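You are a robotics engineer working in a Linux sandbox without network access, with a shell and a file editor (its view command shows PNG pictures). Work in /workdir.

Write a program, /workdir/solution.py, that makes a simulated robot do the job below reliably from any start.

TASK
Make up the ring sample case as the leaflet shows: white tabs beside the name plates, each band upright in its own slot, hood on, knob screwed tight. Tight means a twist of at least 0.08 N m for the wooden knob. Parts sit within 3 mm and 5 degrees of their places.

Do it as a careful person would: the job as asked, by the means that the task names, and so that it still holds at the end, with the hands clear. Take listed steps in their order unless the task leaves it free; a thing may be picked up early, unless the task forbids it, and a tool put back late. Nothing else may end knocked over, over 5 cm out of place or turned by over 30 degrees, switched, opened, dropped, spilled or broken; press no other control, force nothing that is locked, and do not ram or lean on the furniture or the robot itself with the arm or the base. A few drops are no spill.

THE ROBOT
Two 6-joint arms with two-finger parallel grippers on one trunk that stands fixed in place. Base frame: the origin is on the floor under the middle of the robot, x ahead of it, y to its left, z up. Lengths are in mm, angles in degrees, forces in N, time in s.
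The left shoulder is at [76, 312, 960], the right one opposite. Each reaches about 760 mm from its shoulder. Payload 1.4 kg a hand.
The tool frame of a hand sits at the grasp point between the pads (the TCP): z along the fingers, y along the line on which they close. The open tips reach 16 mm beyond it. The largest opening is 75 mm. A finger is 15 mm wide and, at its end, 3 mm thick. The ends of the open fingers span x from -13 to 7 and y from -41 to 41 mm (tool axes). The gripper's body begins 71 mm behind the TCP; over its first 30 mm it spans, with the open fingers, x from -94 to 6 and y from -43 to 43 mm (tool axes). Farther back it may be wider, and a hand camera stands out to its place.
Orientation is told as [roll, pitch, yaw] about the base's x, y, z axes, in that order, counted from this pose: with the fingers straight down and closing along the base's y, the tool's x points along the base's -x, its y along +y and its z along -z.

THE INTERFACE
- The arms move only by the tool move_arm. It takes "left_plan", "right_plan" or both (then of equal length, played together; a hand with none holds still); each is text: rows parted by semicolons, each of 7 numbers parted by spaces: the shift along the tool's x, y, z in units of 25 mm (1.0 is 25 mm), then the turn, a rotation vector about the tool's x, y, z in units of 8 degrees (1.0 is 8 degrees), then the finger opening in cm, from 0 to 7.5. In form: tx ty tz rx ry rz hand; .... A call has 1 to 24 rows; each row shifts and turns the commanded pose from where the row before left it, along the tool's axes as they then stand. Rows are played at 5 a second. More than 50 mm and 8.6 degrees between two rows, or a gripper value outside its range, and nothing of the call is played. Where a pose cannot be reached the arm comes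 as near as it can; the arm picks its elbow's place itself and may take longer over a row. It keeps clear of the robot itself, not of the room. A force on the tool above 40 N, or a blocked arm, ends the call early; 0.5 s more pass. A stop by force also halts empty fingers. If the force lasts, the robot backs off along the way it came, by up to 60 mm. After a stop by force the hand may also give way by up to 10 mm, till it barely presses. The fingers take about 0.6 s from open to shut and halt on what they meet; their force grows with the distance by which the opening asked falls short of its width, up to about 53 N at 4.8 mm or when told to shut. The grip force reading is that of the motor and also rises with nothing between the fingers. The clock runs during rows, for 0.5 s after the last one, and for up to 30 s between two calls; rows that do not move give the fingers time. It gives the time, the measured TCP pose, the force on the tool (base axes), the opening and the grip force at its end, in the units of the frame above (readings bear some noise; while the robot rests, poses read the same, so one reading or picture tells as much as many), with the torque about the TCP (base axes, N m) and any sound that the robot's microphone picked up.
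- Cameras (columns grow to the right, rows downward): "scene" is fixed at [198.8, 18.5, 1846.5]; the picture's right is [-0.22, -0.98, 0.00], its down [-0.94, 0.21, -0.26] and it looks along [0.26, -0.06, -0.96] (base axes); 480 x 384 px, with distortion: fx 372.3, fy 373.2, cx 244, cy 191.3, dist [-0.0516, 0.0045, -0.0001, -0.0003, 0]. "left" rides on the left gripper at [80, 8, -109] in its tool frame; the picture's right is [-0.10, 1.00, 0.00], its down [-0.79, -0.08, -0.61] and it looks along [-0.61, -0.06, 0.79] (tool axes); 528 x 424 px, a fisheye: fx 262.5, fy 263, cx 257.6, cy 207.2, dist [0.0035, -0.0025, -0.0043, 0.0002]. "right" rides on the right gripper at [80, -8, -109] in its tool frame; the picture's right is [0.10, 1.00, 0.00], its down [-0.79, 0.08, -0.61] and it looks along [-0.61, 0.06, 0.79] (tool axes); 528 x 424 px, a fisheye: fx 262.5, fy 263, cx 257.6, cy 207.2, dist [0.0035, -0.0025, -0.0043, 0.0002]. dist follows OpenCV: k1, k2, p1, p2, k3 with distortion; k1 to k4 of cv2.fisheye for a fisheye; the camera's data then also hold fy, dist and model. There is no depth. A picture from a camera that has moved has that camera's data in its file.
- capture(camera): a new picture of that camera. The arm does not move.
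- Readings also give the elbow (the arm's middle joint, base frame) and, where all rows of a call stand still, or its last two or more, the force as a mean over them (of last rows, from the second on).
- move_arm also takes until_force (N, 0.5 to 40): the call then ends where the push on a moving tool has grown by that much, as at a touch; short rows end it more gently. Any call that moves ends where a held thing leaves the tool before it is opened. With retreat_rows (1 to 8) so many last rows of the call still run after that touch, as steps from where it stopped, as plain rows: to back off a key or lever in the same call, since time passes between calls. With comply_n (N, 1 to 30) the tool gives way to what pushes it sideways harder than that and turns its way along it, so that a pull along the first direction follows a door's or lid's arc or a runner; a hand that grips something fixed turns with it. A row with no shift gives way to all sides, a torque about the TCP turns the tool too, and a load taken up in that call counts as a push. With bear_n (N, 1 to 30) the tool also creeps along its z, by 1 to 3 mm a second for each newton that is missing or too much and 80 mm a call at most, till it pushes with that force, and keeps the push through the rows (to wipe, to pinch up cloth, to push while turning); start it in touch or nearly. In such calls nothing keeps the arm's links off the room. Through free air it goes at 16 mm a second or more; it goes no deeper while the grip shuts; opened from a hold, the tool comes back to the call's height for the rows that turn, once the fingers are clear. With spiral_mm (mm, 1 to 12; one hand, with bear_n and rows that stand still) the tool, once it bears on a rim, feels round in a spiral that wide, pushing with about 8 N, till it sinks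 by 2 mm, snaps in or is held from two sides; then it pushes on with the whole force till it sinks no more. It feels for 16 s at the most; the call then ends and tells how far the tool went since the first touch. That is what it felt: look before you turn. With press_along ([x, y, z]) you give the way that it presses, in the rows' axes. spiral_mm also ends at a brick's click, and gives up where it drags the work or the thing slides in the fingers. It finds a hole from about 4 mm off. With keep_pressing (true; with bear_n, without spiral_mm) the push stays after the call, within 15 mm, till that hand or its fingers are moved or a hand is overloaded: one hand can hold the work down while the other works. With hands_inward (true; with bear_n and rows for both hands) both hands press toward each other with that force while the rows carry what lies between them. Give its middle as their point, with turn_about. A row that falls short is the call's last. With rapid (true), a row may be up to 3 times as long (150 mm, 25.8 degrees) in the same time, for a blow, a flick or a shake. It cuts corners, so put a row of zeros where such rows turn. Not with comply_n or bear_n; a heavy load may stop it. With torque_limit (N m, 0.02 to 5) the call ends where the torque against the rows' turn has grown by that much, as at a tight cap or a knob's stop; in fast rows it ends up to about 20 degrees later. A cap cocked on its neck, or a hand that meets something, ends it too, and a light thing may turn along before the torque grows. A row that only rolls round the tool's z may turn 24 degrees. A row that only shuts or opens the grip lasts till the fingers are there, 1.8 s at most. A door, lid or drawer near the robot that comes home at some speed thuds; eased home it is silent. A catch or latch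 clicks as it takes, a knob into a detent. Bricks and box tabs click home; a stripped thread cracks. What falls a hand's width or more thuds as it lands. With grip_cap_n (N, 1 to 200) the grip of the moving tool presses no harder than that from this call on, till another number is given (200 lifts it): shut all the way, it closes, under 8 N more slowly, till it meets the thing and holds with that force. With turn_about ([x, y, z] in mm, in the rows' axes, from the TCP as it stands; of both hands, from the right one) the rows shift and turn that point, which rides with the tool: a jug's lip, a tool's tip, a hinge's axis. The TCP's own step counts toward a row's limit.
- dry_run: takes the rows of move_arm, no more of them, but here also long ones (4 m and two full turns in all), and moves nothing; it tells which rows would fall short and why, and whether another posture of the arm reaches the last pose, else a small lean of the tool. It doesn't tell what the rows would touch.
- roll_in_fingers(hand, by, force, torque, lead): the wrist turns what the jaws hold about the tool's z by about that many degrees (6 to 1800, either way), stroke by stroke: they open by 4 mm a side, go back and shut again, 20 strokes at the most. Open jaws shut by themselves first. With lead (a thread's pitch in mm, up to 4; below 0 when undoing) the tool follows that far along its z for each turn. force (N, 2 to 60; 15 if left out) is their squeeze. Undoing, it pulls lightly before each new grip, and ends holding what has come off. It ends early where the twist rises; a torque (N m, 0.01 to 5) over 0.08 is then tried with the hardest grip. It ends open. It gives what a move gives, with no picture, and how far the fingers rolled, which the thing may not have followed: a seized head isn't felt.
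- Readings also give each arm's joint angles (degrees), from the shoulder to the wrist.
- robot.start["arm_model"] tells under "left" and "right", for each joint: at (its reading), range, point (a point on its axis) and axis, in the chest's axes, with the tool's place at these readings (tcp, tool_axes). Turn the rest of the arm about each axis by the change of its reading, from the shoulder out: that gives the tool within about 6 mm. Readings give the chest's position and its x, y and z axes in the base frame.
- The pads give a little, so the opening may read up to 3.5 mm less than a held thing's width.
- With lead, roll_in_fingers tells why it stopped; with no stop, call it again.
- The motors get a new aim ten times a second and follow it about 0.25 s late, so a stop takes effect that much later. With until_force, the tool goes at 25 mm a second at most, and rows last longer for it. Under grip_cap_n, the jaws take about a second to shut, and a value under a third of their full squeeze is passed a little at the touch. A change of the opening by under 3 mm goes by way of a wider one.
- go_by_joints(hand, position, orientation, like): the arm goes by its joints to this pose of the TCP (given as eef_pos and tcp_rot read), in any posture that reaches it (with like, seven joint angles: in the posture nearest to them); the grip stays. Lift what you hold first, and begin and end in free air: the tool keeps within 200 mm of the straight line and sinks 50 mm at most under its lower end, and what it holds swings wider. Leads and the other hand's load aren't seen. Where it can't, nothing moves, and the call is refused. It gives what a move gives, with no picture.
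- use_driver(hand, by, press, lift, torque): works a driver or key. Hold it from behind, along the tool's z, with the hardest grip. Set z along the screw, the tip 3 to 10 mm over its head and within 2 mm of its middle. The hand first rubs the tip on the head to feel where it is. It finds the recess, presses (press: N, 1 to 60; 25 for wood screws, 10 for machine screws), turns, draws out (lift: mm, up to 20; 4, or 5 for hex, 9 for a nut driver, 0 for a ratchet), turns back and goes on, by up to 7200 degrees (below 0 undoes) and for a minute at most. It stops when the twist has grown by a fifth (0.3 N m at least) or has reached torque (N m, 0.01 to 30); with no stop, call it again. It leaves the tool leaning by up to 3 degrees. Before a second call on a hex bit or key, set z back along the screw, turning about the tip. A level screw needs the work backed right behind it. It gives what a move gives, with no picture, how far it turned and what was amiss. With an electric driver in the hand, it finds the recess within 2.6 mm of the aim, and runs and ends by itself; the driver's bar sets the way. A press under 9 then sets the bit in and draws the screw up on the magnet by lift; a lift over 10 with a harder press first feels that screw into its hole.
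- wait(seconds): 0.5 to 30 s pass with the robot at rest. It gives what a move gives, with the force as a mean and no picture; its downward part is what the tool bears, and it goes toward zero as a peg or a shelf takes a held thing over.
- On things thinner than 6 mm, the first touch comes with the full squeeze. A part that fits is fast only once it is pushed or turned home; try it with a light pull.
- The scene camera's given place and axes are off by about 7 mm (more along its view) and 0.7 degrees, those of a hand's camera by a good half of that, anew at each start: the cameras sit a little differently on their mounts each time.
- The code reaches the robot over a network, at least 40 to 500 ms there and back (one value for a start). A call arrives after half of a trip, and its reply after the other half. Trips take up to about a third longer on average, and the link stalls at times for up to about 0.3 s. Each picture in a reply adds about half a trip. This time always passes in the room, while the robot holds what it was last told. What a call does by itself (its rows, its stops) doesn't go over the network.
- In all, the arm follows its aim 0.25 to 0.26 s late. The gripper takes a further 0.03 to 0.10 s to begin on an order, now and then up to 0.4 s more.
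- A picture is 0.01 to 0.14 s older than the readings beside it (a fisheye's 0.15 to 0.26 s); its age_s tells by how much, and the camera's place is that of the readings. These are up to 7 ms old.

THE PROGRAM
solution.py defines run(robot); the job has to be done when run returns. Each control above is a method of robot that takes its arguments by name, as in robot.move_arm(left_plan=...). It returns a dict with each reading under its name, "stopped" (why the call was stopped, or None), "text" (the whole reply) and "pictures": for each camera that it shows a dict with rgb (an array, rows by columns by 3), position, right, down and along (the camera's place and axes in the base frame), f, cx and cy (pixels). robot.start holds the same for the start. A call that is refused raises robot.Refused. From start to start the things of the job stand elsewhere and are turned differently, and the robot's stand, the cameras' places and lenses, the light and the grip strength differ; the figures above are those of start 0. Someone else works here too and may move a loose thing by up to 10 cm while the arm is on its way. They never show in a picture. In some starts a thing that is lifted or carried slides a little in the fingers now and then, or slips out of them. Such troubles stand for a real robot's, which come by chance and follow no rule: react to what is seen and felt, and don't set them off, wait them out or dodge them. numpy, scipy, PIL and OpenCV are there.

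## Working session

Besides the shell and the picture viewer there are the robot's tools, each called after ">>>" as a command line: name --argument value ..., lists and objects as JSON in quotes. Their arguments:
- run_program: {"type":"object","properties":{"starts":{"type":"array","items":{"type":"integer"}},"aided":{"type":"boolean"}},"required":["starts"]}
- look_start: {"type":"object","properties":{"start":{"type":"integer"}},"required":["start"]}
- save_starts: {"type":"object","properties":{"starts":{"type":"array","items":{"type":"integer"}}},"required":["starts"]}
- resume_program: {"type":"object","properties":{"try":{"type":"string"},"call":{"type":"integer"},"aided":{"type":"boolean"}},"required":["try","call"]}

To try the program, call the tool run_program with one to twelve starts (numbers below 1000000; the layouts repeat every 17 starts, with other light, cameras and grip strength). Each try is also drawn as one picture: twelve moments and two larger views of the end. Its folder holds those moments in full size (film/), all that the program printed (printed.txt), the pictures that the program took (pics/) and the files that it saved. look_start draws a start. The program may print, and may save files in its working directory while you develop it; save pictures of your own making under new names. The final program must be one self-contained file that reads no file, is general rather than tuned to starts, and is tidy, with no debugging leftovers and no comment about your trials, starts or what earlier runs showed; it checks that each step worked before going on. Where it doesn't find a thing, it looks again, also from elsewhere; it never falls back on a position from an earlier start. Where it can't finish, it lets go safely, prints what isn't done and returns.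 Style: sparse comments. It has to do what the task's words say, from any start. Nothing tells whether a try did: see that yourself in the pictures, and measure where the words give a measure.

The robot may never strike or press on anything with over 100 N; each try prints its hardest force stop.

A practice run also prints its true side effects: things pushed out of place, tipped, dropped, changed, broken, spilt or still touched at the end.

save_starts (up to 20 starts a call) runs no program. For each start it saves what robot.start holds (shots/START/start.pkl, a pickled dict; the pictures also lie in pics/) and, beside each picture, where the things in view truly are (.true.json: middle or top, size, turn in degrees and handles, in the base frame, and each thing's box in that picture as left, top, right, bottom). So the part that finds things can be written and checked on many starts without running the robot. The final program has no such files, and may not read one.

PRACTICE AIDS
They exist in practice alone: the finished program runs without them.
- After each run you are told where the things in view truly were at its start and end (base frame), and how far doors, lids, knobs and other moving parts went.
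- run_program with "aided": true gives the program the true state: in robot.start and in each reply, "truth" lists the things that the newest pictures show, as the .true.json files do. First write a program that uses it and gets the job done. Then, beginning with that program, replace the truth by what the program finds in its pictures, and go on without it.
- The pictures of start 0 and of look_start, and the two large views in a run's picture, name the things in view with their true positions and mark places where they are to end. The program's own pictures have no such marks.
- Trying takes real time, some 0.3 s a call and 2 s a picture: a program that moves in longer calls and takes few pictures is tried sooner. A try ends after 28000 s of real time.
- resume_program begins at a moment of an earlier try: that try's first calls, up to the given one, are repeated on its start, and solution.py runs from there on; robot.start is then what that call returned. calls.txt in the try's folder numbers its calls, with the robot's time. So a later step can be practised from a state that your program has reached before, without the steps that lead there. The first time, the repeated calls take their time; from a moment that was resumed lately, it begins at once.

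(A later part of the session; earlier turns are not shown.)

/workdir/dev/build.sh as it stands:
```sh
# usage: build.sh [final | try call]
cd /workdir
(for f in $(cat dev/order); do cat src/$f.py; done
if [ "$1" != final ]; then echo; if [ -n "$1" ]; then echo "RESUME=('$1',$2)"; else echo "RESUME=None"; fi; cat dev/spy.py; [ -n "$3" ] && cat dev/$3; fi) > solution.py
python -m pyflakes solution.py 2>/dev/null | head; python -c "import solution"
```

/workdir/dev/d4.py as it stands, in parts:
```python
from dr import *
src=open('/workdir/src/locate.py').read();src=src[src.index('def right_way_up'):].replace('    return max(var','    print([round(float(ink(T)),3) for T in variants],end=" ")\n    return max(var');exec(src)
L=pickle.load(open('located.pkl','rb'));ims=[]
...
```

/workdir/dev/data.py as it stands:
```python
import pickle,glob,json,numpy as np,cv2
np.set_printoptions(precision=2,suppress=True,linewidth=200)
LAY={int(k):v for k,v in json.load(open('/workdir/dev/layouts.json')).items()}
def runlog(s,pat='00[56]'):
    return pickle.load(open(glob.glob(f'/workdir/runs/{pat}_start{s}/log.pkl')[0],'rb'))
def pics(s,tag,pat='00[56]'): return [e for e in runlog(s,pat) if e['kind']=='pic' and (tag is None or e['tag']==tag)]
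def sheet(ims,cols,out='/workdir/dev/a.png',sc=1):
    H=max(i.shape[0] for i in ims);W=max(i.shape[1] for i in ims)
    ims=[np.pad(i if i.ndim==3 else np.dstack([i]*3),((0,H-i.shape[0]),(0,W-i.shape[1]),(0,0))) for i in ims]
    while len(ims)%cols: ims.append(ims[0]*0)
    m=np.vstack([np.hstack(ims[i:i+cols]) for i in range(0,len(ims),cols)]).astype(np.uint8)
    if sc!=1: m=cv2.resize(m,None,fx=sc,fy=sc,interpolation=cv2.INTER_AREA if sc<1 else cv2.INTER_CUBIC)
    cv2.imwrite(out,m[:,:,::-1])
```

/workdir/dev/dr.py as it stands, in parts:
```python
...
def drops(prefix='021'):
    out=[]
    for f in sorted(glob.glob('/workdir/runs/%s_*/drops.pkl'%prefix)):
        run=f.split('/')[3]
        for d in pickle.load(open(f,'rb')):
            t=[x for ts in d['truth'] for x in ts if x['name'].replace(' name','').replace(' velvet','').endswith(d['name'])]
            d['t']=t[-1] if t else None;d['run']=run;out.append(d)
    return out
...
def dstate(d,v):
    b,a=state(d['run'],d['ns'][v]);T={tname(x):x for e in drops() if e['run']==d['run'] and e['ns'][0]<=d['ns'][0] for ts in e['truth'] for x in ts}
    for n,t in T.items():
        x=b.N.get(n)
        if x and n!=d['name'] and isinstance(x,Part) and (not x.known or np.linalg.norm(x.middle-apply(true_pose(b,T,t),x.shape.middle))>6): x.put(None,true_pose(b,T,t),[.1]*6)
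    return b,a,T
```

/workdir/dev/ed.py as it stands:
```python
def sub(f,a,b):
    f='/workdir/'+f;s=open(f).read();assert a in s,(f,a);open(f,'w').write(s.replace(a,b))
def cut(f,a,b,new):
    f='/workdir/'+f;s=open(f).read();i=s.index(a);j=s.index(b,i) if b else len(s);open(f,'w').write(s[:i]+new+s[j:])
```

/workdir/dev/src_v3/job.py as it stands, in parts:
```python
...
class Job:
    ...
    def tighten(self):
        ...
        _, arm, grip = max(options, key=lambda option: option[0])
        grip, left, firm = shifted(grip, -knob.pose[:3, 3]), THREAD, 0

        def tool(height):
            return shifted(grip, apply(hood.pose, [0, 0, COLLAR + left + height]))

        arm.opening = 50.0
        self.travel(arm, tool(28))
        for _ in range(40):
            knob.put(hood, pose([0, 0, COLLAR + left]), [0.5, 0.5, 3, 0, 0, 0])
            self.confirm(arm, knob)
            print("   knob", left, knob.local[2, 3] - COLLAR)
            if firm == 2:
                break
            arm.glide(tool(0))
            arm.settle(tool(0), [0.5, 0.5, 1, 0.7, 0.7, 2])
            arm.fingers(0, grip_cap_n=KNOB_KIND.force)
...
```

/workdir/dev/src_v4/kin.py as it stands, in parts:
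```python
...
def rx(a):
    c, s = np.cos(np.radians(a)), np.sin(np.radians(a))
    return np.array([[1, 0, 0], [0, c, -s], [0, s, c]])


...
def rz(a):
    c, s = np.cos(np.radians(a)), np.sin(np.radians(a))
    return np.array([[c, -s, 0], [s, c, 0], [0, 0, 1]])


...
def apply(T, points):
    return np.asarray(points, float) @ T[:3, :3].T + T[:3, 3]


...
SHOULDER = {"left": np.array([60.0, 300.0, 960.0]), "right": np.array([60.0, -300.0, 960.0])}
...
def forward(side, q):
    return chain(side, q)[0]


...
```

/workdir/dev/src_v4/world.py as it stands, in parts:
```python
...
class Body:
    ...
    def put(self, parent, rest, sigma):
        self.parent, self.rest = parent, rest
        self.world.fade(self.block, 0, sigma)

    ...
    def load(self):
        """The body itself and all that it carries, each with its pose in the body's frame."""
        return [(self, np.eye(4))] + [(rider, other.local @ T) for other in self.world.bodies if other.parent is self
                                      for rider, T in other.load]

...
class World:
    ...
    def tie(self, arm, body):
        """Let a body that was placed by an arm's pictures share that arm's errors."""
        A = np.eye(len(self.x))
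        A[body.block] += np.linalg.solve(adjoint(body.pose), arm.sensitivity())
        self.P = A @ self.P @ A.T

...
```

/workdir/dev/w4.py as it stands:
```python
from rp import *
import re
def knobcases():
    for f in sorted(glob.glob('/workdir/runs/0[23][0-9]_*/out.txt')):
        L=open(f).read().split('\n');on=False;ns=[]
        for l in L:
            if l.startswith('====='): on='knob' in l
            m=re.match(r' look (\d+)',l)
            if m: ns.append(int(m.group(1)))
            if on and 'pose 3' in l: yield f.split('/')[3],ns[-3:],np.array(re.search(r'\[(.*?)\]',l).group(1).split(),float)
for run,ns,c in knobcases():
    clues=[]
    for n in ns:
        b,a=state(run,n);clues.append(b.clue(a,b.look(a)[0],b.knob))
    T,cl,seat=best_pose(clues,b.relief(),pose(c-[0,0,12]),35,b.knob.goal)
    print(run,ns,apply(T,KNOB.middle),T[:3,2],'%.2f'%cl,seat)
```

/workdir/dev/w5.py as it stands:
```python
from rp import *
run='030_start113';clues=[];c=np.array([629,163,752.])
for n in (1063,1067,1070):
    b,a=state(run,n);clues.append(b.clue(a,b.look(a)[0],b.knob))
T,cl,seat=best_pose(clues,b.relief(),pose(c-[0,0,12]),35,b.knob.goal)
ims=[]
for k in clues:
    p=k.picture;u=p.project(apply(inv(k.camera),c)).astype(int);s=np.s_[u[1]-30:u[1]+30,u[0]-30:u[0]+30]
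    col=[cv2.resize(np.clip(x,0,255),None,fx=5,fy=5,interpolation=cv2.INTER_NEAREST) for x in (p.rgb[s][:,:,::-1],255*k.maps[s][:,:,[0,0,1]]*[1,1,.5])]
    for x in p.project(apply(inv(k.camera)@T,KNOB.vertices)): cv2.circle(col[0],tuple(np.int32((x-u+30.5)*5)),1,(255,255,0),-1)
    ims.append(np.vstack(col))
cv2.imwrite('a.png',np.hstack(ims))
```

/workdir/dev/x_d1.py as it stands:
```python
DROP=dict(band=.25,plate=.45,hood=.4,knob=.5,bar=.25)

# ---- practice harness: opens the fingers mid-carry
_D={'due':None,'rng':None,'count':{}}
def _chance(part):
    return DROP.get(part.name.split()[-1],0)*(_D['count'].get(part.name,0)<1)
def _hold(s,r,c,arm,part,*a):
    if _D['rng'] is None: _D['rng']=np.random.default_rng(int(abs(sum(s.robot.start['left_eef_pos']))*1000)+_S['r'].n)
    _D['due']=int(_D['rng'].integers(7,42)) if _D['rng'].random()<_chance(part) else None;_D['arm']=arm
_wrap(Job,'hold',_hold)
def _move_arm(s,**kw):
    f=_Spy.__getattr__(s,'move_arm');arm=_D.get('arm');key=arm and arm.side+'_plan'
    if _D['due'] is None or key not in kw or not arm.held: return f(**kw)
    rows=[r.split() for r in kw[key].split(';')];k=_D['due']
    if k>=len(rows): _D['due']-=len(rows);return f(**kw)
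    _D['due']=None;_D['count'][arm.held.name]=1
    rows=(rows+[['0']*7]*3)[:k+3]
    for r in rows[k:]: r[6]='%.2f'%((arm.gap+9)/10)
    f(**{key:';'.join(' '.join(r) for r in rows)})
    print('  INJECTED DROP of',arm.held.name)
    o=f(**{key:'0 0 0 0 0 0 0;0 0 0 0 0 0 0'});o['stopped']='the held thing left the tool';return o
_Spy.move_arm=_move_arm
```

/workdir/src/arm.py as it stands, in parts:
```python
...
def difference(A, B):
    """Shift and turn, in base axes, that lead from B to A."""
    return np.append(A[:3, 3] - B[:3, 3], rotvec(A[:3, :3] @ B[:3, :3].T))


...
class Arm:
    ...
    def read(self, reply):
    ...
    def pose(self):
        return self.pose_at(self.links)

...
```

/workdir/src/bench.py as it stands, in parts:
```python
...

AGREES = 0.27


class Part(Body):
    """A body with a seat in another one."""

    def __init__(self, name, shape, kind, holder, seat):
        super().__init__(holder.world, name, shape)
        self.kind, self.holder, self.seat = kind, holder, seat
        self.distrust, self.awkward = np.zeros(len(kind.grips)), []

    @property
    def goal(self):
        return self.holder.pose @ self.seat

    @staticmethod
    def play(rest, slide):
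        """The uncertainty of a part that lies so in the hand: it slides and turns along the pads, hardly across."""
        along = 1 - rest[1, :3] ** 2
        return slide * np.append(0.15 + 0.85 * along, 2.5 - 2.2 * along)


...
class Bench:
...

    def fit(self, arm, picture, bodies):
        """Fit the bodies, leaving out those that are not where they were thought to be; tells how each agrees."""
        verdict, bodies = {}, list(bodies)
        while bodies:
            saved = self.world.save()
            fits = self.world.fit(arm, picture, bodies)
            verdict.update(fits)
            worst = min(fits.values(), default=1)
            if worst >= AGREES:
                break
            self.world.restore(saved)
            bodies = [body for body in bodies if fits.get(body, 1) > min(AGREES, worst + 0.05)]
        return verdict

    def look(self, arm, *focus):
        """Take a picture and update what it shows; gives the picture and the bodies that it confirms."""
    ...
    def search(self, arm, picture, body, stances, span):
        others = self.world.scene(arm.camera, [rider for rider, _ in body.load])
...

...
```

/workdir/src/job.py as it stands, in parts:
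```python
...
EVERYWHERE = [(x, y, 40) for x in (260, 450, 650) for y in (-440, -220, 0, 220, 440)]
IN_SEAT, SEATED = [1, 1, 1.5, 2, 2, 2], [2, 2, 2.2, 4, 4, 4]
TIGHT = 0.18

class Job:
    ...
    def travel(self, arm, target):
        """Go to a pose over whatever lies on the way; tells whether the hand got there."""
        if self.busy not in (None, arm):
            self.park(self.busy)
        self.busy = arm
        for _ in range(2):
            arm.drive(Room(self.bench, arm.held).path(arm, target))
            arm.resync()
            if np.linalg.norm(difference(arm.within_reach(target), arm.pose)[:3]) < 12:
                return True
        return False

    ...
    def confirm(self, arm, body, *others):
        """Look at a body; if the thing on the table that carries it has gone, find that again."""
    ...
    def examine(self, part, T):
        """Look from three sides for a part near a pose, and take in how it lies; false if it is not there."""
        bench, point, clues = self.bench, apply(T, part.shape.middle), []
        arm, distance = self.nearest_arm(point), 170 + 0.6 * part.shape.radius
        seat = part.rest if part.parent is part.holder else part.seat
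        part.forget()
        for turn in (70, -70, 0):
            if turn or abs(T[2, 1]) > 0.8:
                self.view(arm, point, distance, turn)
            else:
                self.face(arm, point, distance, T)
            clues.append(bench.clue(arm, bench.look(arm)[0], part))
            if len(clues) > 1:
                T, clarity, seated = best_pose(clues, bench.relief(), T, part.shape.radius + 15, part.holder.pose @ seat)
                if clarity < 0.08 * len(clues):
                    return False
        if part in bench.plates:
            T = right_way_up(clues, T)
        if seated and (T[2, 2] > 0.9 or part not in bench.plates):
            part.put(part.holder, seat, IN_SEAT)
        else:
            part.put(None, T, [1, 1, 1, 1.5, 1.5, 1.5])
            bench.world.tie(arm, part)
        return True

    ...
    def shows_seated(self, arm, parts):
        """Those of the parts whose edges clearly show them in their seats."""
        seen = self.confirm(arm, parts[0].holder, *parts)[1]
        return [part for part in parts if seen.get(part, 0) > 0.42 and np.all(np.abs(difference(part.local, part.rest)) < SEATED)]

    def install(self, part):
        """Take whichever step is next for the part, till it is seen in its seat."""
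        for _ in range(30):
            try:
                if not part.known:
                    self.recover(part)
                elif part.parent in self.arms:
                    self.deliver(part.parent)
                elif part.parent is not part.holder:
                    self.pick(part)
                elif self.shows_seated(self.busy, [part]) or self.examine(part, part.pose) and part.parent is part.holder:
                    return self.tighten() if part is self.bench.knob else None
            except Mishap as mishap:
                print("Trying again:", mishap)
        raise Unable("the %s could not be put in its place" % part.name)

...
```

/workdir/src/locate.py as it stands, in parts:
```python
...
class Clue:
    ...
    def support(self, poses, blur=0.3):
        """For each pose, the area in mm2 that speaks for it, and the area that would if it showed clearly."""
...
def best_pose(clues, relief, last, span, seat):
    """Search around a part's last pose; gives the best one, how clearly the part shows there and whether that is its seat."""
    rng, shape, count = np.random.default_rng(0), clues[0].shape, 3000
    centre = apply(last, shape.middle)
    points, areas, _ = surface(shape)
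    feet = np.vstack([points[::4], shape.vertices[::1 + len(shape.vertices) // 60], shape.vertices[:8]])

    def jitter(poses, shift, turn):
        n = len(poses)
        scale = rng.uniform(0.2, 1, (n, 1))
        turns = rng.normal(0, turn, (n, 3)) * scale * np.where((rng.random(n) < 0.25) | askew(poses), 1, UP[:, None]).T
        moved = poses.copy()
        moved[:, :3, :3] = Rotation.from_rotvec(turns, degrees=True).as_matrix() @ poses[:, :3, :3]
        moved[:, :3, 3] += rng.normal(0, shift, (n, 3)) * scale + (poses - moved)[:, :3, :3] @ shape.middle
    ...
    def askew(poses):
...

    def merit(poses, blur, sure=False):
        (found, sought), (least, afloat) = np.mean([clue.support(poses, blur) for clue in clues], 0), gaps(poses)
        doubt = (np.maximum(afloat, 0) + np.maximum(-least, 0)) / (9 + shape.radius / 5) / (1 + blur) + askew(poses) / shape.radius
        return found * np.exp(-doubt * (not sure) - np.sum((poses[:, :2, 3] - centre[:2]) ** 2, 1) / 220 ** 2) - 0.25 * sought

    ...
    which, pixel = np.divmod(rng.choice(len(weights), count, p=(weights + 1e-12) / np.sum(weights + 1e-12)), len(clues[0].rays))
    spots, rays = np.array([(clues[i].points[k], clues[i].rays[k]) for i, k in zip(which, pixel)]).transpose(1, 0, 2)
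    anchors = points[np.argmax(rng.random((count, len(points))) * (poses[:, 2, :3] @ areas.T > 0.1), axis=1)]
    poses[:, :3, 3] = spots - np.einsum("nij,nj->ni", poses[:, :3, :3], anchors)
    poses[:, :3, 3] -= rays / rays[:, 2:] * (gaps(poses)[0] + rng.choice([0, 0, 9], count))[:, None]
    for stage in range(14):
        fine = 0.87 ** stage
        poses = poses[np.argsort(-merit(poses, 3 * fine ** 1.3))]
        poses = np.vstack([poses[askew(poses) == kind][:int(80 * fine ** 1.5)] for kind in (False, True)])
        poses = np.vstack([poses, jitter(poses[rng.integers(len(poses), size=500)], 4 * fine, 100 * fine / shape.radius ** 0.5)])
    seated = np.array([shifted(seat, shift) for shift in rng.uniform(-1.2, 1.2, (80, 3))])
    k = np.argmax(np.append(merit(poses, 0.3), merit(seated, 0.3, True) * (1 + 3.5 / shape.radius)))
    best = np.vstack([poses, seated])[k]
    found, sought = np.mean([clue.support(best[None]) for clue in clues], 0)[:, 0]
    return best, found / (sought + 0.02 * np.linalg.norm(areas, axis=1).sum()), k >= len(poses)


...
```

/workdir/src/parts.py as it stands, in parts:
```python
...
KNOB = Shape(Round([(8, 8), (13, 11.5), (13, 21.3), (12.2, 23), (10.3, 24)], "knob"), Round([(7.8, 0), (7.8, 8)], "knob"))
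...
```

View /workdir/dev/a.png

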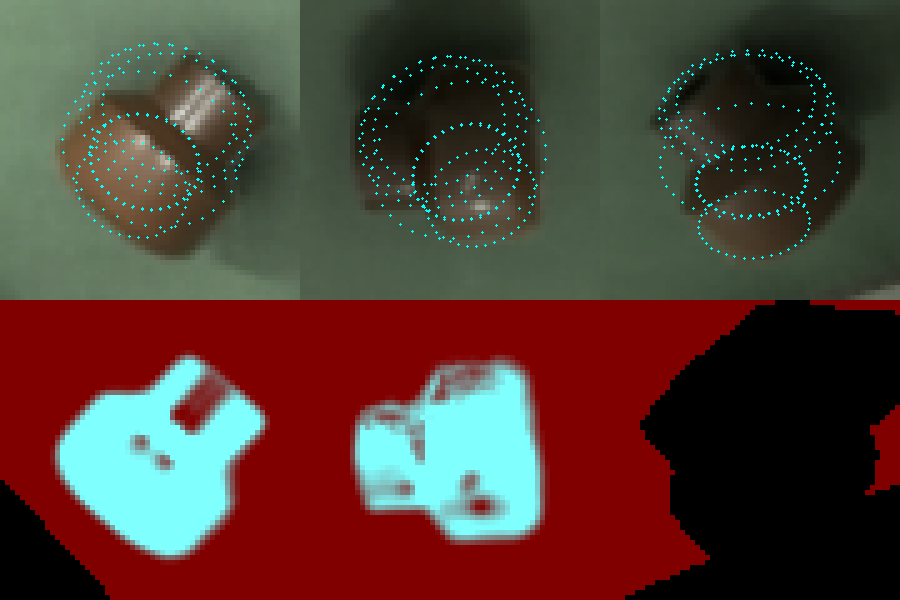

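```bash
cd /workdir/dev; cat >> w5.py <<'E'
rng=np.random.default_rng(1)
for R in (rx(0),rx(90),rx(180)):
    P=np.array([pose(c+[*rng.uniform(-4,4,2),R[2,1]**2],rz(rng.uniform(0,360))@R)@pose([0,0,-12]) for _ in range(3000)])
    f,s=np.mean([k.support(P) for k in clues],0);i=np.argmax(f-.25*s);print(P[i,:3,2],apply(P[i],KNOB.middle),f[i],s[i])
E
OMP_NUM_THREADS=1 python w5.py 2>&1 | tail -3; cat d2.py
```

```text
[0. 0. 1.] [627.7 163.6 752. ] 280.5893524636461 379.0407812067287
[1.  0.1 0. ] [627.1 163.4 753. ] 295.03710196878313 329.6501114985603
[-0. -0. -1.] [629.3 162.5 752. ] 312.6017146265446 383.71189922062007
from dr import *
from multiprocessing import Pool
D=drops()
def one(i):
    d=D[i];t0=time.time();cl=[]
    for v in range(4):
        b,a,T=dstate(d,v);x=b.N[d['name']];cl.append(b.clue(a,b.look(a)[0],x))
    rel=b.relief();P0,q0,_=best_pose(cl[:1],rel,d['last'],230,x.goal);c0=apply(P0,x.shape.middle)
    ct=apply(true_pose(b,T,d['t']),x.shape.middle) if d['t'] else c0
    P,q,st=best_pose(cl[1:],rel,shifted(P0,ct-c0),x.shape.radius+15,x.goal);c=apply(P,x.shape.middle)
    tilt=np.degrees(np.arccos(.999999*(abs(P[2,1]) if 'band' in x.name else P[2,2])))
    s='%d %s q%.2f e%.0f q%.2f %s t%.0f/%s'%(i,''.join(w[0] for w in d['name'].split() if w!='gold'),q0,np.linalg.norm(c0-ct),q,' '.join('%.0f'%v for v in c-ct),tilt,d['t'] and d['t']['tilt'])
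    if d['t'] and np.linalg.norm(c0-ct)<20 and np.abs(c-ct).max()<3.2 and abs(min(tilt,180-tilt)-min(d['t']['tilt'],180-d['t']['tilt']))<7 and min(q0,q)>.4: s=''
    if st: s=(s or str(i))+' SEAT'
    C=cl[2];p=C.picture;u=p.project(apply(inv(C.camera),c));r=36 if x.shape.radius<30 else 120 if 'bar' in d['name'] else 230
    im=cv2.resize(cv2.getRectSubPix(np.clip(p.rgb*1.2,0,255).astype(np.uint8),(2*r,2*r),tuple(map(float,u))),(126,126),interpolation=cv2.INTER_CUBIC)
    so=x.shape.solids[0];V=so.edges(None)[0] if isinstance(so,Block) else np.vstack([so.vertices[:36:2],so.vertices[-36::2]])
    for w in (p.project(apply(inv(C.camera)@P,V))-u)*63/r+63: cv2.circle(im,(int(w[0]),int(w[1])),0,(0,255,255),-1)
    cv2.putText(im,str(i),(2,12),0,.45,(255,255,0));return s,im,time.time()-t0,P
if __name__=='__main__':
    I=list(map(int,sys.argv[1:])) or range(len(D))
    R=Pool(2).map(one,I);print(' | '.join(r[0] for r in R if r[0]).replace('0.','.').replace('-0','0'),R[0][2]);sheet([r[1] for r in R],12,sc=1 if len(R)>8 else 1.5)
    if len(R)>60: pickle.dump([r[3] for r in R],open('located.pkl','wb'))
```

```bash
cd /workdir/dev; export OMP_NUM_THREADS=1; time python d2.py 2>&1 | tail -3
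```

```text
1 wp q.69 e4 q.56 2 1 -3 t0/19 SEAT | 2 rp q.96 e4 q.87 2 -2 -1 t180/90 | 4 SEAT | 8 SEAT | 9 nwb q.59 e69 q.35 0 0 0 t62/112 | 10 h q.52 e0 q.52 0 1 0 t0/None | 13 SEAT | 16 mwb q.56 e161 q.29 1 1 1 t0/180 | 18 k q.55 e0 q.44 1 0 0 t0/None | 24 SEAT | 26 SEAT | 28 h q.46 e0 q.49 0 0 0 t0/None | 30 wp q.40 e9 q.40 3 1 0 t180/0 | 32 SEAT | 34 SEAT | 36 SEAT | 38 k q.91 e0 q.78 -4 -1 0 t0/None | 40 bb q.88 e5 q.77 2 0 -4 t0/4 SEAT | 42 wp q.66 e8 q.60 -1 0 8 t180/0 | 43 yp q.68 e15 q.94 1 0 -1 t166/0 | 47 SEAT | 48 SEAT | 51 h q.53 e0 q.53 -1 0 0 t0/None | 52 h q.29 e0 q.51 -9 -8 22 t5/None | 56 nrb q.50 e2 q.56 2 1 0 t90/81 | 57 SEAT | 58 nyb q.30 e1 q.56 1 0 1 t0/180 | 59 mwb q.35 e3 q.30 1 0 -1 t90/90 | 60 nwb q.38 e1 q.41 0 1 1 t0/180 | 61 h q.51 e0 q.00 128 -154 -11 t0/None | 64 nwb q.31 e153 q.52 1 1 1 t0/180 | 65 h q.31 e0 q.51 -3 -1 6 t2/None | 70 h q.38 e0 q.37 -3 -2 -1 t6/None 8.207255840301514
real	4m43.664s
user	8m55.515s
sys	0m20.790s
```

```bash
cd /workdir/dev; export OMP_NUM_THREADS=1; python - <<'E'
from ed import *
sub('src/locate.py','''        doubt = (np.maximum(afloat, 0) + np.maximum(-least, 0))''','''        doubt = (np.maximum(afloat - 1.2 * (shape is KNOB), 0) + np.maximum(-least, 0))''')
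sub('src/locate.py','''/ 220 ** 2) - 0.25 * sought''','''/ 220 ** 2) * (found / (sought + 1)) ** 1.2''')
E
python w4.py | tail -13; python d2.py 2>&1 | tail -3
```

```text
028_start90 [1111, 1115, 1118] [377.7 -17.4 810.8] [0. 0. 1.] 0.78 False
028_start90 [1150, 1154, 1158] [345.6  21.7 819.4] [ 0. -0.  1.] 0.66 True
028_start91 [855, 859, 863] [509.1  14.3 752.6] [0. 0. 1.] 0.78 False
028_start91 [896, 900, 903] [362.8 132.  820.4] [0. 0. 1.] 0.56 True
028_start97 [847, 851, 854] [ 542.1 -176.2  752.8] [0. 0. 1.] 0.79 False
030_start103 [1108, 1112, 1115] [493.8 -11.4 819.4] [-0.  0.  1.] 0.59 True
030_start105 [751, 755, 758] [497.1 -20.6 818.8] [ 0. -0.  1.] 0.63 True
030_start106 [1037, 1041, 1044] [474.1  14.9 819.8] [-0.  0.  1.] 0.63 True
030_start107 [889, 893, 897] [347.8  24.7 819.3] [ 0. -0.  1.] 0.63 True
030_start109 [985, 989, 992] [306.   51.6 819.7] [0. 0. 1.] 0.56 True
030_start111 [921, 925, 928] [396.7 -57.3 819. ] [-0.  0.  1.] 0.56 True
030_start113 [1034, 1038, 1041] [626.3 165.8 754. ] [ 1.   0.2 -0.2] 0.81 False
030_start113 [1063, 1067, 1070] [626.9 163.2 754.2] [ 1.   0.1 -0.2] 0.81 False
2 rp q.96 e4 q.87 2 -2 -1 t180/90 | 4 SEAT | 8 SEAT | 9 nwb q.62 e70 q.38 1 0 0 t65/112 | 10 h q.52 e0 q.53 0 1 0 t0/None | 13 SEAT | 16 mwb q.58 e162 q.30 1 1 2 t0/180 | 18 k q.61 e0 q.45 1 0 -2 t30/None | 24 SEAT | 26 SEAT | 28 h q.47 e0 q.50 0 0 0 t0/None | 30 wp q.40 e9 q.42 5 0 0 t173/0 | 32 SEAT | 34 SEAT | 36 SEAT | 38 k q.91 e0 q.79 -4 -1 1 t0/None | 42 wp q.66 e8 q.69 -1 -1 4 t164/0 | 47 SEAT | 48 SEAT | 51 h q.54 e0 q.54 0 1 -1 t1/None | 52 h q.41 e0 q.53 2 2 -2 t4/None | 54 rp q.69 e22 q.45 1 0 0 t90/90 | 57 myb q.69 e2 q.67 0 0 3 t85/90 | 58 nyb q.30 e1 q.57 1 0 1 t0/180 | 59 mwb q.32 e3 q.32 1 0 -1 t89/90 | 60 nwb q.38 e1 q.42 -1 1 2 t0/180 | 61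 h q.54 e0 q.41 -21 -42 -9 t8/None | 64 nwb q.33 e153 q.52 1 1 1 t0/180 | 65 h q.35 e0 q.51 0 1 0 t2/None | 70 h q.37 e0 q.46 -3 -4 -4 t6/None 8.466146469116211
```

```bash
cd /workdir/dev; export OMP_NUM_THREADS=1; python - <<'E'
from ed import *
sub('src/locate.py','''        doubt = (np.maximum(afloat - 1.2 * (shape is KNOB), 0) + np.maximum(-least, 0)) / (9 + shape.radius / 5) / (1 + blur) + askew(poses) / shape.radius''','''        doubt = (np.maximum(afloat, 0) + np.maximum(-least, 0)) / (6 + shape.radius / 6) / (1 + blur) + 2 * askew(poses) / shape.radius''')
sub('src/locate.py','len(shape.vertices) // 60','len(shape.vertices) // 130')
sub('src/locate.py','(1 + 3.5 / shape.radius)','(1 + 4 / shape.radius)')
E
cat > w6.py <<'E'
from rp import *
rows={}
for f in glob.glob('/workdir/runs/030_*/moves.pkl'):
    for m in pickle.load(open(f,'rb')):
        if m['kind']=='drive' and not m['k'].get('push'):
            x=m['x'][-1];A,B=forward(m['side'],m['l']),forward(m['side'],x)
            r=np.linalg.norm((B[:3,3]-SHOULDER[m['side']])[:2]);up=x[1]<m['x'][-2][1] if len(m['x'])>1 else x[1]<m['l0'][1]
            rows.setdefault((m['held']=='hood',int(r//150),up),[]).append([*(m['l']-x)[1:4],(A-B)[2,3]])
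for k in sorted(rows):
    v=np.array(rows[k]);print(k[0],k[1],k[2],len(v),np.round(np.median(v,0)*[10,10,10,1],1),'z range',np.percentile(v[:,3],[2,98]))
E
python w6.py; python w4.py | tail -2; python d2.py 1 2 4 8 13 18 24 26 30 32 38 40 42 43 47 52 54 57 61 70 2>&1 | tail -3
```

```text
False 0 False 4 [-1.3 -0.9 -2.4 -0. ] z range [-1.   0.5]
False 0 True 1 [ 2.9  0.3 -2.6 -1.1] z range [-1.1 -1.1]
False 1 False 221 [-1.4 -0.5 -0.3  0.7] z range [-1.5  2.9]
False 1 True 89 [ 1.1 -1.2  0.7  0.2] z range [-1.8  2.6]
False 2 False 666 [-0.8 -0.2 -0.1  0.5] z range [-2.9  3.4]
False 2 True 412 [ 0.4 -1.2  0.1  0.3] z range [-1.5  2.6]
False 3 False 822 [ 0.1 -0.5 -0.3 -0.1] z range [-7.5 12.1]
False 3 True 472 [-1.  -0.4 -0.   1. ] z range [-3.5 10.8]
False 4 False 72 [ 3.2 -4.8  0.6  0.1] z range [-8.9 40.1]
False 4 True 35 [-2.6 -1.4  1.4  3. ] z range [-3.3  7.2]
True 1 True 5 [ 7.3  0.8 -5.3 -2.6] z range [-4.  -1.9]
True 2 False 9 [ 5.7 -0.1  1.5 -3. ] z range [-8.7 -0.8]
True 2 True 9 [ 5.5  2.9 -3.8 -5. ] z range [-6.4 -2.5]
True 3 False 14 [ 3.   0.   2.5 -2.7] z range [-13.1   1.2]
True 3 True 6 [ 3.9  3.  -1.2 -4.6] z range [-9.2  2.1]
030_start113 [1034, 1038, 1041] [627.  165.6 753. ] [1.  0.2 0. ] 0.76 False
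030_start113 [1063, 1067, 1070] [629.4 162.3 752. ] [-0. -0. -1.] 0.71 False
1 wp q.69 e4 q.60 1 0 4 t0/19 | 2 rp q.96 e4 q.87 2 -2 -1 t180/90 | 4 SEAT | 8 SEAT | 13 SEAT | 18 k q.63 e0 q.48 -5 -2 2 t109/None | 24 SEAT | 26 SEAT | 30 wp q.40 e9 q.40 3 1 0 t180/0 | 32 SEAT | 38 k q.97 e0 q.79 0 0 -1 t0/None | 40 bb q.88 e5 q.77 2 0 -4 t0/4 SEAT | 47 SEAT | 52 h q.41 e0 q.52 2 2 -2 t5/None | 57 SEAT | 61 h q.53 e0 q.39 -21 -40 -8 t7/None | 70 h q.39 e0 q.46 -4 -3 -1 t5/None 9.139177322387695
```

```bash
cd /workdir/dev; export OMP_NUM_THREADS=1; python - <<'E'
from ed import *
sub('src/locate.py','''        poses = np.vstack([poses[askew(poses) == kind][:int(80 * fine ** 1.5)] for kind in (False, True)])
''','''        families = np.where(askew(poses), 2, np.round(poses[:, 2, 2]) * (shape is KNOB))
        poses = np.vstack([poses[families == family][:int(80 * fine ** 1.5)] for family in set(families)])
''')
sub('src/job.py','arm.pose)[:3]) < 12:','arm.pose)[:3]) < 17:')
E
python w4.py | grep False; python d2.py 18 38 40 61 2>&1 | tail -3; grep -n "def sheet" -A8 data.py
```

```text
028_start90 [1111, 1115, 1118] [377.9 -17.4 810.5] [0. 0. 1.] 0.77 False
028_start91 [855, 859, 863] [509.3  14.3 752. ] [0. 0. 1.] 0.78 False
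028_start97 [847, 851, 854] [ 542.3 -175.8  752. ] [0. 0. 1.] 0.78 False
030_start113 [1034, 1038, 1041] [626.8 165.6 753. ] [1.  0.2 0. ] 0.76 False
030_start113 [1063, 1067, 1070] [627.3 163.3 752.9] [1.  0.1 0. ] 0.77 False
18 k q.56 e0 q.45 -3 1 0 t180/None | 38 k q.92 e0 q.79 -4 -1 0 t0/None | 40 bb q.88 e5 q.77 2 0 -4 t0/4 SEAT | 61 h q.53 e0 q.39 -21 -40 -8 t7/None 15.151204109191895
7:def sheet(ims,cols,out='/workdir/dev/a.png',sc=1):
8-    H=max(i.shape[0] for i in ims);W=max(i.shape[1] for i in ims)
9-    ims=[np.pad(i if i.ndim==3 else np.dstack([i]*3),((0,H-i.shape[0]),(0,W-i.shape[1]),(0,0))) for i in ims]
10-    while len(ims)%cols: ims.append(ims[0]*0)
11-    m=np.vstack([np.hstack(ims[i:i+cols]) for i in range(0,len(ims),cols)]).astype(np.uint8)
12-    if sc!=1: m=cv2.resize(m,None,fx=sc,fy=sc,interpolation=cv2.INTER_AREA if sc<1 else cv2.INTER_CUBIC)
13-    cv2.imwrite(out,m[:,:,::-1])
```

View /workdir/dev/a.png

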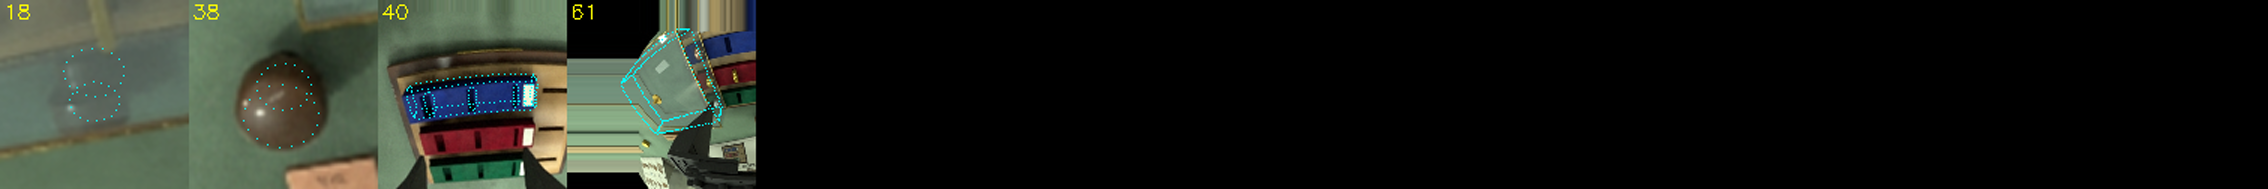

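```bash
cd /workdir/dev; export OMP_NUM_THREADS=1; cat > w7.py <<'E'
import glob,re,sys,collections
C=collections.defaultdict(lambda:[0,0,0,0,0])
for f in sorted(glob.glob('/workdir/runs/%s_*/out.txt'%sys.argv[1])):
    for sec in open(f).read().split('===== ')[1:]:
        name=sec.split(' call')[0].split('\n')[0];k=name.split()[-1]
        if 'DROP' in sec or 'recover' in sec: continue
        c=C[k];c[0]+=1;c[1]+='pose 2' in sec and 'stop [' not in sec;c[2]+='first touch' in sec or 'spiral' in sec or 'felt round' in sec;c[3]+=sec.count('enc0')>1;c[4]+=sec.count('  plan ')>1
        if k in('bar','hood') and 'pose 2' in sec: print(f[14:27],name,[l for l in sec.split('\n') if ' rel ' in l or 'look' in l][-6:-3])
print('n, examined, spiral, reinserted, replanned',dict(C))
E
python w7.py 030; python w7.py 028; grep -h "^   #" ../runs/030_start10[1-7]/out.txt | sed 's/[0-9.]\+/N/g' | cut -c1-170 | sort | uniq -c | sort -rn | head; cat > w8.py <<'E'
from dr import *
D=drops()
for i in (40,1,4,8,13):
  d=D[i]
  for v in (1,2,3):
    b,a,T=dstate(d,v);x=b.N[d['name']];x.put(x.holder,x.seat,IN_SEAT);seen=b.look(a,x)[1];print(i,d['name'],'%.2f'%seen.get(x,0),difference(x.local,x.rest))
E
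python w8.py
```

```text
n, examined, spiral, reinserted, replanned {'bar': [21, 0, 2, 1, 3], 'plate': [18, 0, 1, 1, 0], 'band': [74, 27, 5, 4, 6], 'inspect': [9, 0, 0, 0, 0], 'hood': [5, 0, 0, 0, 0], 'knob': [7, 5, 0, 0, 0], 'base': [8, 0, 0, 0, 0]}
n, examined, spiral, reinserted, replanned {'bar': [17, 0, 1, 0, 2], 'plate': [12, 1, 0, 0, 0], 'band': [46, 11, 6, 1, 4], 'inspect': [4, 0, 0, 0, 0], 'base': [4, 0, 0, 0, 0], 'hood': [2, 0, 0, 0, 0]}
      7    # N move_arm ['the left tool went since the first touch: [N, N, -N]']
      5    # N move_arm ['the right tool went since the first touch: [-N, N, -N]']
      5    # N dry_run ['every row is in reach']
      4    # N move_arm ["left hand out of reach, approached as far as the arm can: row N (row N: the arm would meet the robot's body; short by N mm and N degrees)"]
      3    # N move_arm ['the left tool went since the first touch: [N, -N, -N]']
      2    # N move_arm ['the right tool went since the first touch: [N, N, -N]']
      2    # N move_arm ['the right tool went since the first touch: [N, -N, -N]']
      2    # N move_arm ['the right tool went since the first touch: [-N, -N, -N]']
      2    # N move_arm ['the left tool went since the first touch: [N, -N, -N]', 'stopped in row N (left hand): it sank and bears again, or is held from two sides; the commanded
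      2    # N move_arm ['the left tool went since the first touch: [-N, N, -N]', 'stopped in row N (left hand): it sank and bears again, or is held from two sides; the commanded
40 blue bar 0.70 [ 3.2 -0.7  3.2  0.  -1.5 -0.6]
40 blue bar 0.80 [ 3.7 -0.5  4.9  0.2 -2.6  0.6]
40 blue bar 0.76 [ 2.9 -0.1  2.6  0.  -1.5  0.7]
1 white gold plate 0.36 [-0.1 -1.3 -0.4  2.1 -0.  -1.4]
1 white gold plate 0.00 [0. 0. 0. 0. 0. 0.]
1 white gold plate 0.00 [0. 0. 0. 0. 0. 0.]
4 medium rose gold band 0.86 [-0.6 -0.  -0.4  0.   0.6  0.2]
4 medium rose gold band 0.79 [-0.  -1.   0.6  0.   0.1  0.4]
4 medium rose gold band 0.78 [ 0.4 -0.6 -0.3  0.   0.1  0.2]
8 medium white gold band 0.53 [ 0.2  0.4  0.3 -0.  -1.7  0.4]
8 medium white gold band 0.79 [ 0.3 -0.9  0.6 -0.   0.2 -0.1]
8 medium white gold band 0.50 [ 0.5 -0.6  0.1 -0.  -0.4  0.1]
13 wide yellow gold band 0.63 [ 0.5 -0.7 -0.2 -0.  -2.7  1.9]
13 wide yellow gold band 0.65 [-0.4 -0.5  0.5 -0.  -0.7 -0.3]
13 wide yellow gold band 0.67 [-1.2 -0.7  0.  -0.   3.1 -1.8]
```

```bash
cd /workdir/dev; python - <<'E'
from ed import *
sub('src/job.py','''        return [part for part in parts if seen.get(part, 0) > 0.42 and np.all(np.abs(difference(part.local, part.rest)) < SEATED)]
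''','''        return [part for part in parts if seen.get(part, 0) > 0.42 and not part.displaced]

    def verify(self, part):
        """Whether the part sits in its seat; if not, this takes in how it lies."""
        if self.shows_seated(self.busy, [part]):
            return True
        if self.examine(part, part.pose) and part.parent is part.holder and part.shape.radius > 40:
            self.confirm(self.busy, part)
            if part.displaced:
                self.bench.lay(self.busy, part, part.pose)
        return part.parent is part.holder
''')
sub('src/job.py','''elif self.shows_seated(self.busy, [part]) or self.examine(part, part.pose) and part.parent is part.holder:''','''elif self.verify(part):''')
sub('src/job.py','''            part.put(None, T, [1, 1, 1, 1.5, 1.5, 1.5])
            bench.world.tie(arm, part)
''','''            bench.lay(arm, part, T)
''')
sub('src/job.py','IN_SEAT, SEATED = [1, 1, 1.5, 2, 2, 2], [2, 2, 2.2, 4, 4, 4]\n','')
sub('src/bench.py','AGREES = 0.27\n','AGREES = 0.27\nIN_SEAT, SEATED = [1, 1, 1.5, 2, 2, 2], [2, 2, 2.2, 4, 4, 4]\n')
sub('src/bench.py','''    @staticmethod
    def play(''','''    @property
    def displaced(self):
        return np.any(np.abs(difference(self.local, self.rest)) > SEATED)

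    @staticmethod
    def play(''')
sub('src/bench.py','''    def fit(self, arm, picture, bodies):''','''    def lay(self, arm, part, T):
        """Take in that an arm's pictures show a part lying loose at T."""
        part.put(None, T, [1, 1, 1, 1.5, 1.5, 1.5])
        self.world.tie(arm, part)

    def fit(self, arm, picture, bodies):''')
sub('src/job.py','for _ in range(30):','for _ in range(40):')
E
python - <<'E'
import glob,re
for f in sorted(glob.glob('/workdir/runs/030_*/out.txt')):
    for sec in open(f).read().split('===== ')[1:]:
        if 'DROP' in sec or 'recover' in sec or sec.count('enc0')<2: continue
        print(f[14:27],sec.split('\n')[0])
        for l in sec.split('\n')[1:]:
            if re.search('enc|first touch|plan|stop|settle False',l): print('  ',re.sub(r'\s+',' ',l)[:105])
E
grep -h "would meet" ../runs/030*/out.txt | cut -c1-170;  grep -c "would meet" ../runs/030*/out.txt | grep -v ":0"
```

```text
030_start101/ green bar call 43 t 69 cpu 11
    plan left w 30 DETOUR at [349.6 200.3 750. ] rpy [ 0. -0. -32.4] lean -25.6 room 10.0 cpu 12
    stop [320. 104. 740.] up [0. 0. 1.] rpy [ 0. 0.4 -112. ]
    plan left w 30 direct at [321.4 101.7 750.8] rpy [-0. -5.1 68.5] lean -26.4 room 10.5 cpu 0
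    enc0 [ 0. 0.3 10.7 0.6 -0. -0.1]
    enc1 [ 2.3 -1.8 8.3 -0.1 -0.7 -0.1]
    # 94 move_arm ['the left tool went since the first touch: [0.5, 0.7, -3.2]']
    enc0 [ 1.1 0.4 9.4 0. -0.7 -0. ]
    enc1 [ 0.1 -2.1 7.3 0.1 -0.4 -0.4]
    # 123 move_arm ['the left tool went since the first touch: [1.4, 0.1, -6.4]', 'stopped in row 2 (left ha
030_start103/ white gold plate call 171 t 287 cpu 33
    plan right w 4 direct at [ 577.4 -326.8 760. ] rpy [ -0. -35. -86.] lean -2.5 room 3.2 cpu 0
    settle False 8 [-0.2 -0.1 -1.3 -0.4 -0. -0.2] -> [ 0.1 -0.1 -1.4 -0.4 -0. -0. ]
    enc0 [-0.1 -0.4 11.4 5.1 3.1 0. ]
    enc1 [ 0.4 0.2 10.2 5.1 2.9 -0.1]
    # 206 move_arm ['the right tool went since the first touch: [-0.4, -0.1, -0.8]']
    settle False 8 [ 0.7 0.1 -1.2 -0.6 -0.4 -0.3] -> [-1.2 -0.6 -1.7 -0.9 0.1 -0.2]
    enc0 [-0.6 1. 11.8 5.1 3.4 0.1]
    enc1 [-0.5 1.2 10.6 5. 3.2 0.2]
    # 227 move_arm ['the right tool went since the first touch: [0.0, -0.5, -0.5]']
    enc0 [ 0.9 -1.2 11.1 4.6 3.1 0.1]
    enc1 [ 2.6 -0.1 3.1 4.6 2.4 -0.1]
    enc1 [ 2.1 -0.5 2.5 4.6 2.4 -0.1]
030_start105/ medium yellow gold band call 439 t 726 cpu 77
    plan left w 5.5 direct at [555.6 201.4 756. ] rpy [ 0. -0. 85.6] lean -5.8 room 5.5 cpu 0
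    enc0 [ 0.8 0. 13.1 0. -0.2 -0.1]
    enc1 [0.5 1.3 9.2 0.4 0. 0.1]
    # 469 move_arm ['the left tool went since the first touch: [0.0, 0.2, -1.3]']
    enc0 [ 0.2 0. 12.3 0.4 0.1 -0.1]
    enc1 [ 3. 0.4 3.4 0. -0.4 0.1]
    enc1 [ 1.9 0.6 0.8 0.1 -0.3 0. ]
030_start106/ narrow yellow gold band call 674 t 1234 cpu 172
    plan left w 21 DETOUR at [614.4 173.5 756. ] rpy [ 0. -23. -15.6] lean -3.3 room -0.0 cpu 3
    stop [464. 152. 750.5] up [0. 0. 1.] rpy [ 0. -23. 75.]
    plan left w 3.0 direct at [465.6 152.6 750.5] rpy [ 0. 0. -14.1] lean -11.1 room 12.0 cpu 0
    enc0 [-0.3 0.3 11.7 0. -0.5 -0.1]
    enc1 [-0.6 0.9 10.1 0. -0.2 0.1]
    # 728 move_arm ['the left tool went since the first touch: [0.7, -0.7, -8.4]', 'stopped in row 2 (left h
    enc0 [-0.4 0.3 12. -0.7 0.5 -0.1]
    enc1 [-1. -0.7 2.7 -0. 0.1 -0.1]
    enc1 [-2.6 0.3 2. -0.1 0.1 0.2]
030_start107/ wide yellow gold band call 562 t 1255 cpu 108
    plan left w 8.0 direct at [447. 301.2 756. ] rpy [ 0. -0. -87.1] lean -22.5 room 3.5 cpu 0
    enc0 [-0.1 -0. 11.5 0.2 -0.1 -0.1]
    enc1 [-1. 1.9 8.6 0.3 -0.1 0.2]
    # 585 move_arm ['the left tool went since the first touch: [-0.8, -2.7, -3.6]']
    enc0 [-0.1 -0.1 11.9 -0. 0.1 -0. ]
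    enc1 [ 0.1 -0. 5.9 0. -0.1 0. ]
    enc1 [ 0.1 -0.4 -0. -0.1 0. -0. ]
030_start111/ medium white gold band call 716 t 1306 cpu 155
    plan left w 5.5 direct at [527.5 94.7 756. ] rpy [ -0. -18. -83.4] lean -7.8 room 2.3 cpu 0
    enc0 [-0.4 -0.3 12.4 -0.4 0.4 -0.3]
    enc1 [-2.6 -1. 3.2 -0.1 0.4 0.1]
    enc1 [-1.3 -0.1 0.9 0.1 0.2 0.1]
    plan right w 5.5 direct at [ 385.3 -107.1 773.5] rpy [ -7.9 1.4 -78.6] lean -16.8 room 2.7 cpu 0
    enc0 [ 0.1 0.1 12.1 -0.2 0.6 0.1]
    enc1 [ 0.6 -1.2 2.1 -0.3 0.1 -0.1]
    enc1 [ 0.7 -0.8 -0.9 -0.4 -0.1 -0.1]
   # 662 move_arm ["left hand out of reach, approached as far as the arm can: row 2 (row 2: the arm would meet the robot's body; short by 5.0 mm and 1.0 degrees)"]
   # 665 move_arm ["left hand out of reach, approached as far as the arm can: row 2 (row 2: the arm would meet the robot's body; short by 6.0 mm and 3.0 degrees)"]
   # 343 move_arm ["left hand out of reach, approached as far as the arm can: row 3 (row 3: the arm would meet the robot's body; short by 38.0 mm and 1.0 degrees)"]
   # 346 move_arm ["left hand out of reach, approached as far as the arm can: row 5 (row 5: the arm would meet the robot's body; short by 4.0 mm and 0.0 degrees)"]
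../runs/030_start101/out.txt:2
../runs/030_start104/out.txt:2
```

```bash
cd /workdir; sed -i 's/^DROP=.*/DROP=dict(band=.25,plate=.4,hood=.35,knob=.9,bar=.2)/; s/get(part.name,0)<1)/get(part.name,0)<1+(part.name=="knob"))/; s/_D\[.count.\]\[arm.held.name\]=1/_D["count"][arm.held.name]=1+_D["count"].get(arm.held.name,0)/; s/integers(7,42))/integers(7,24 if part.name=="knob" else 42))/' dev/x_d1.py; sh dev/build.sh "" "" x_d1.py
```

```text
(no output)
```

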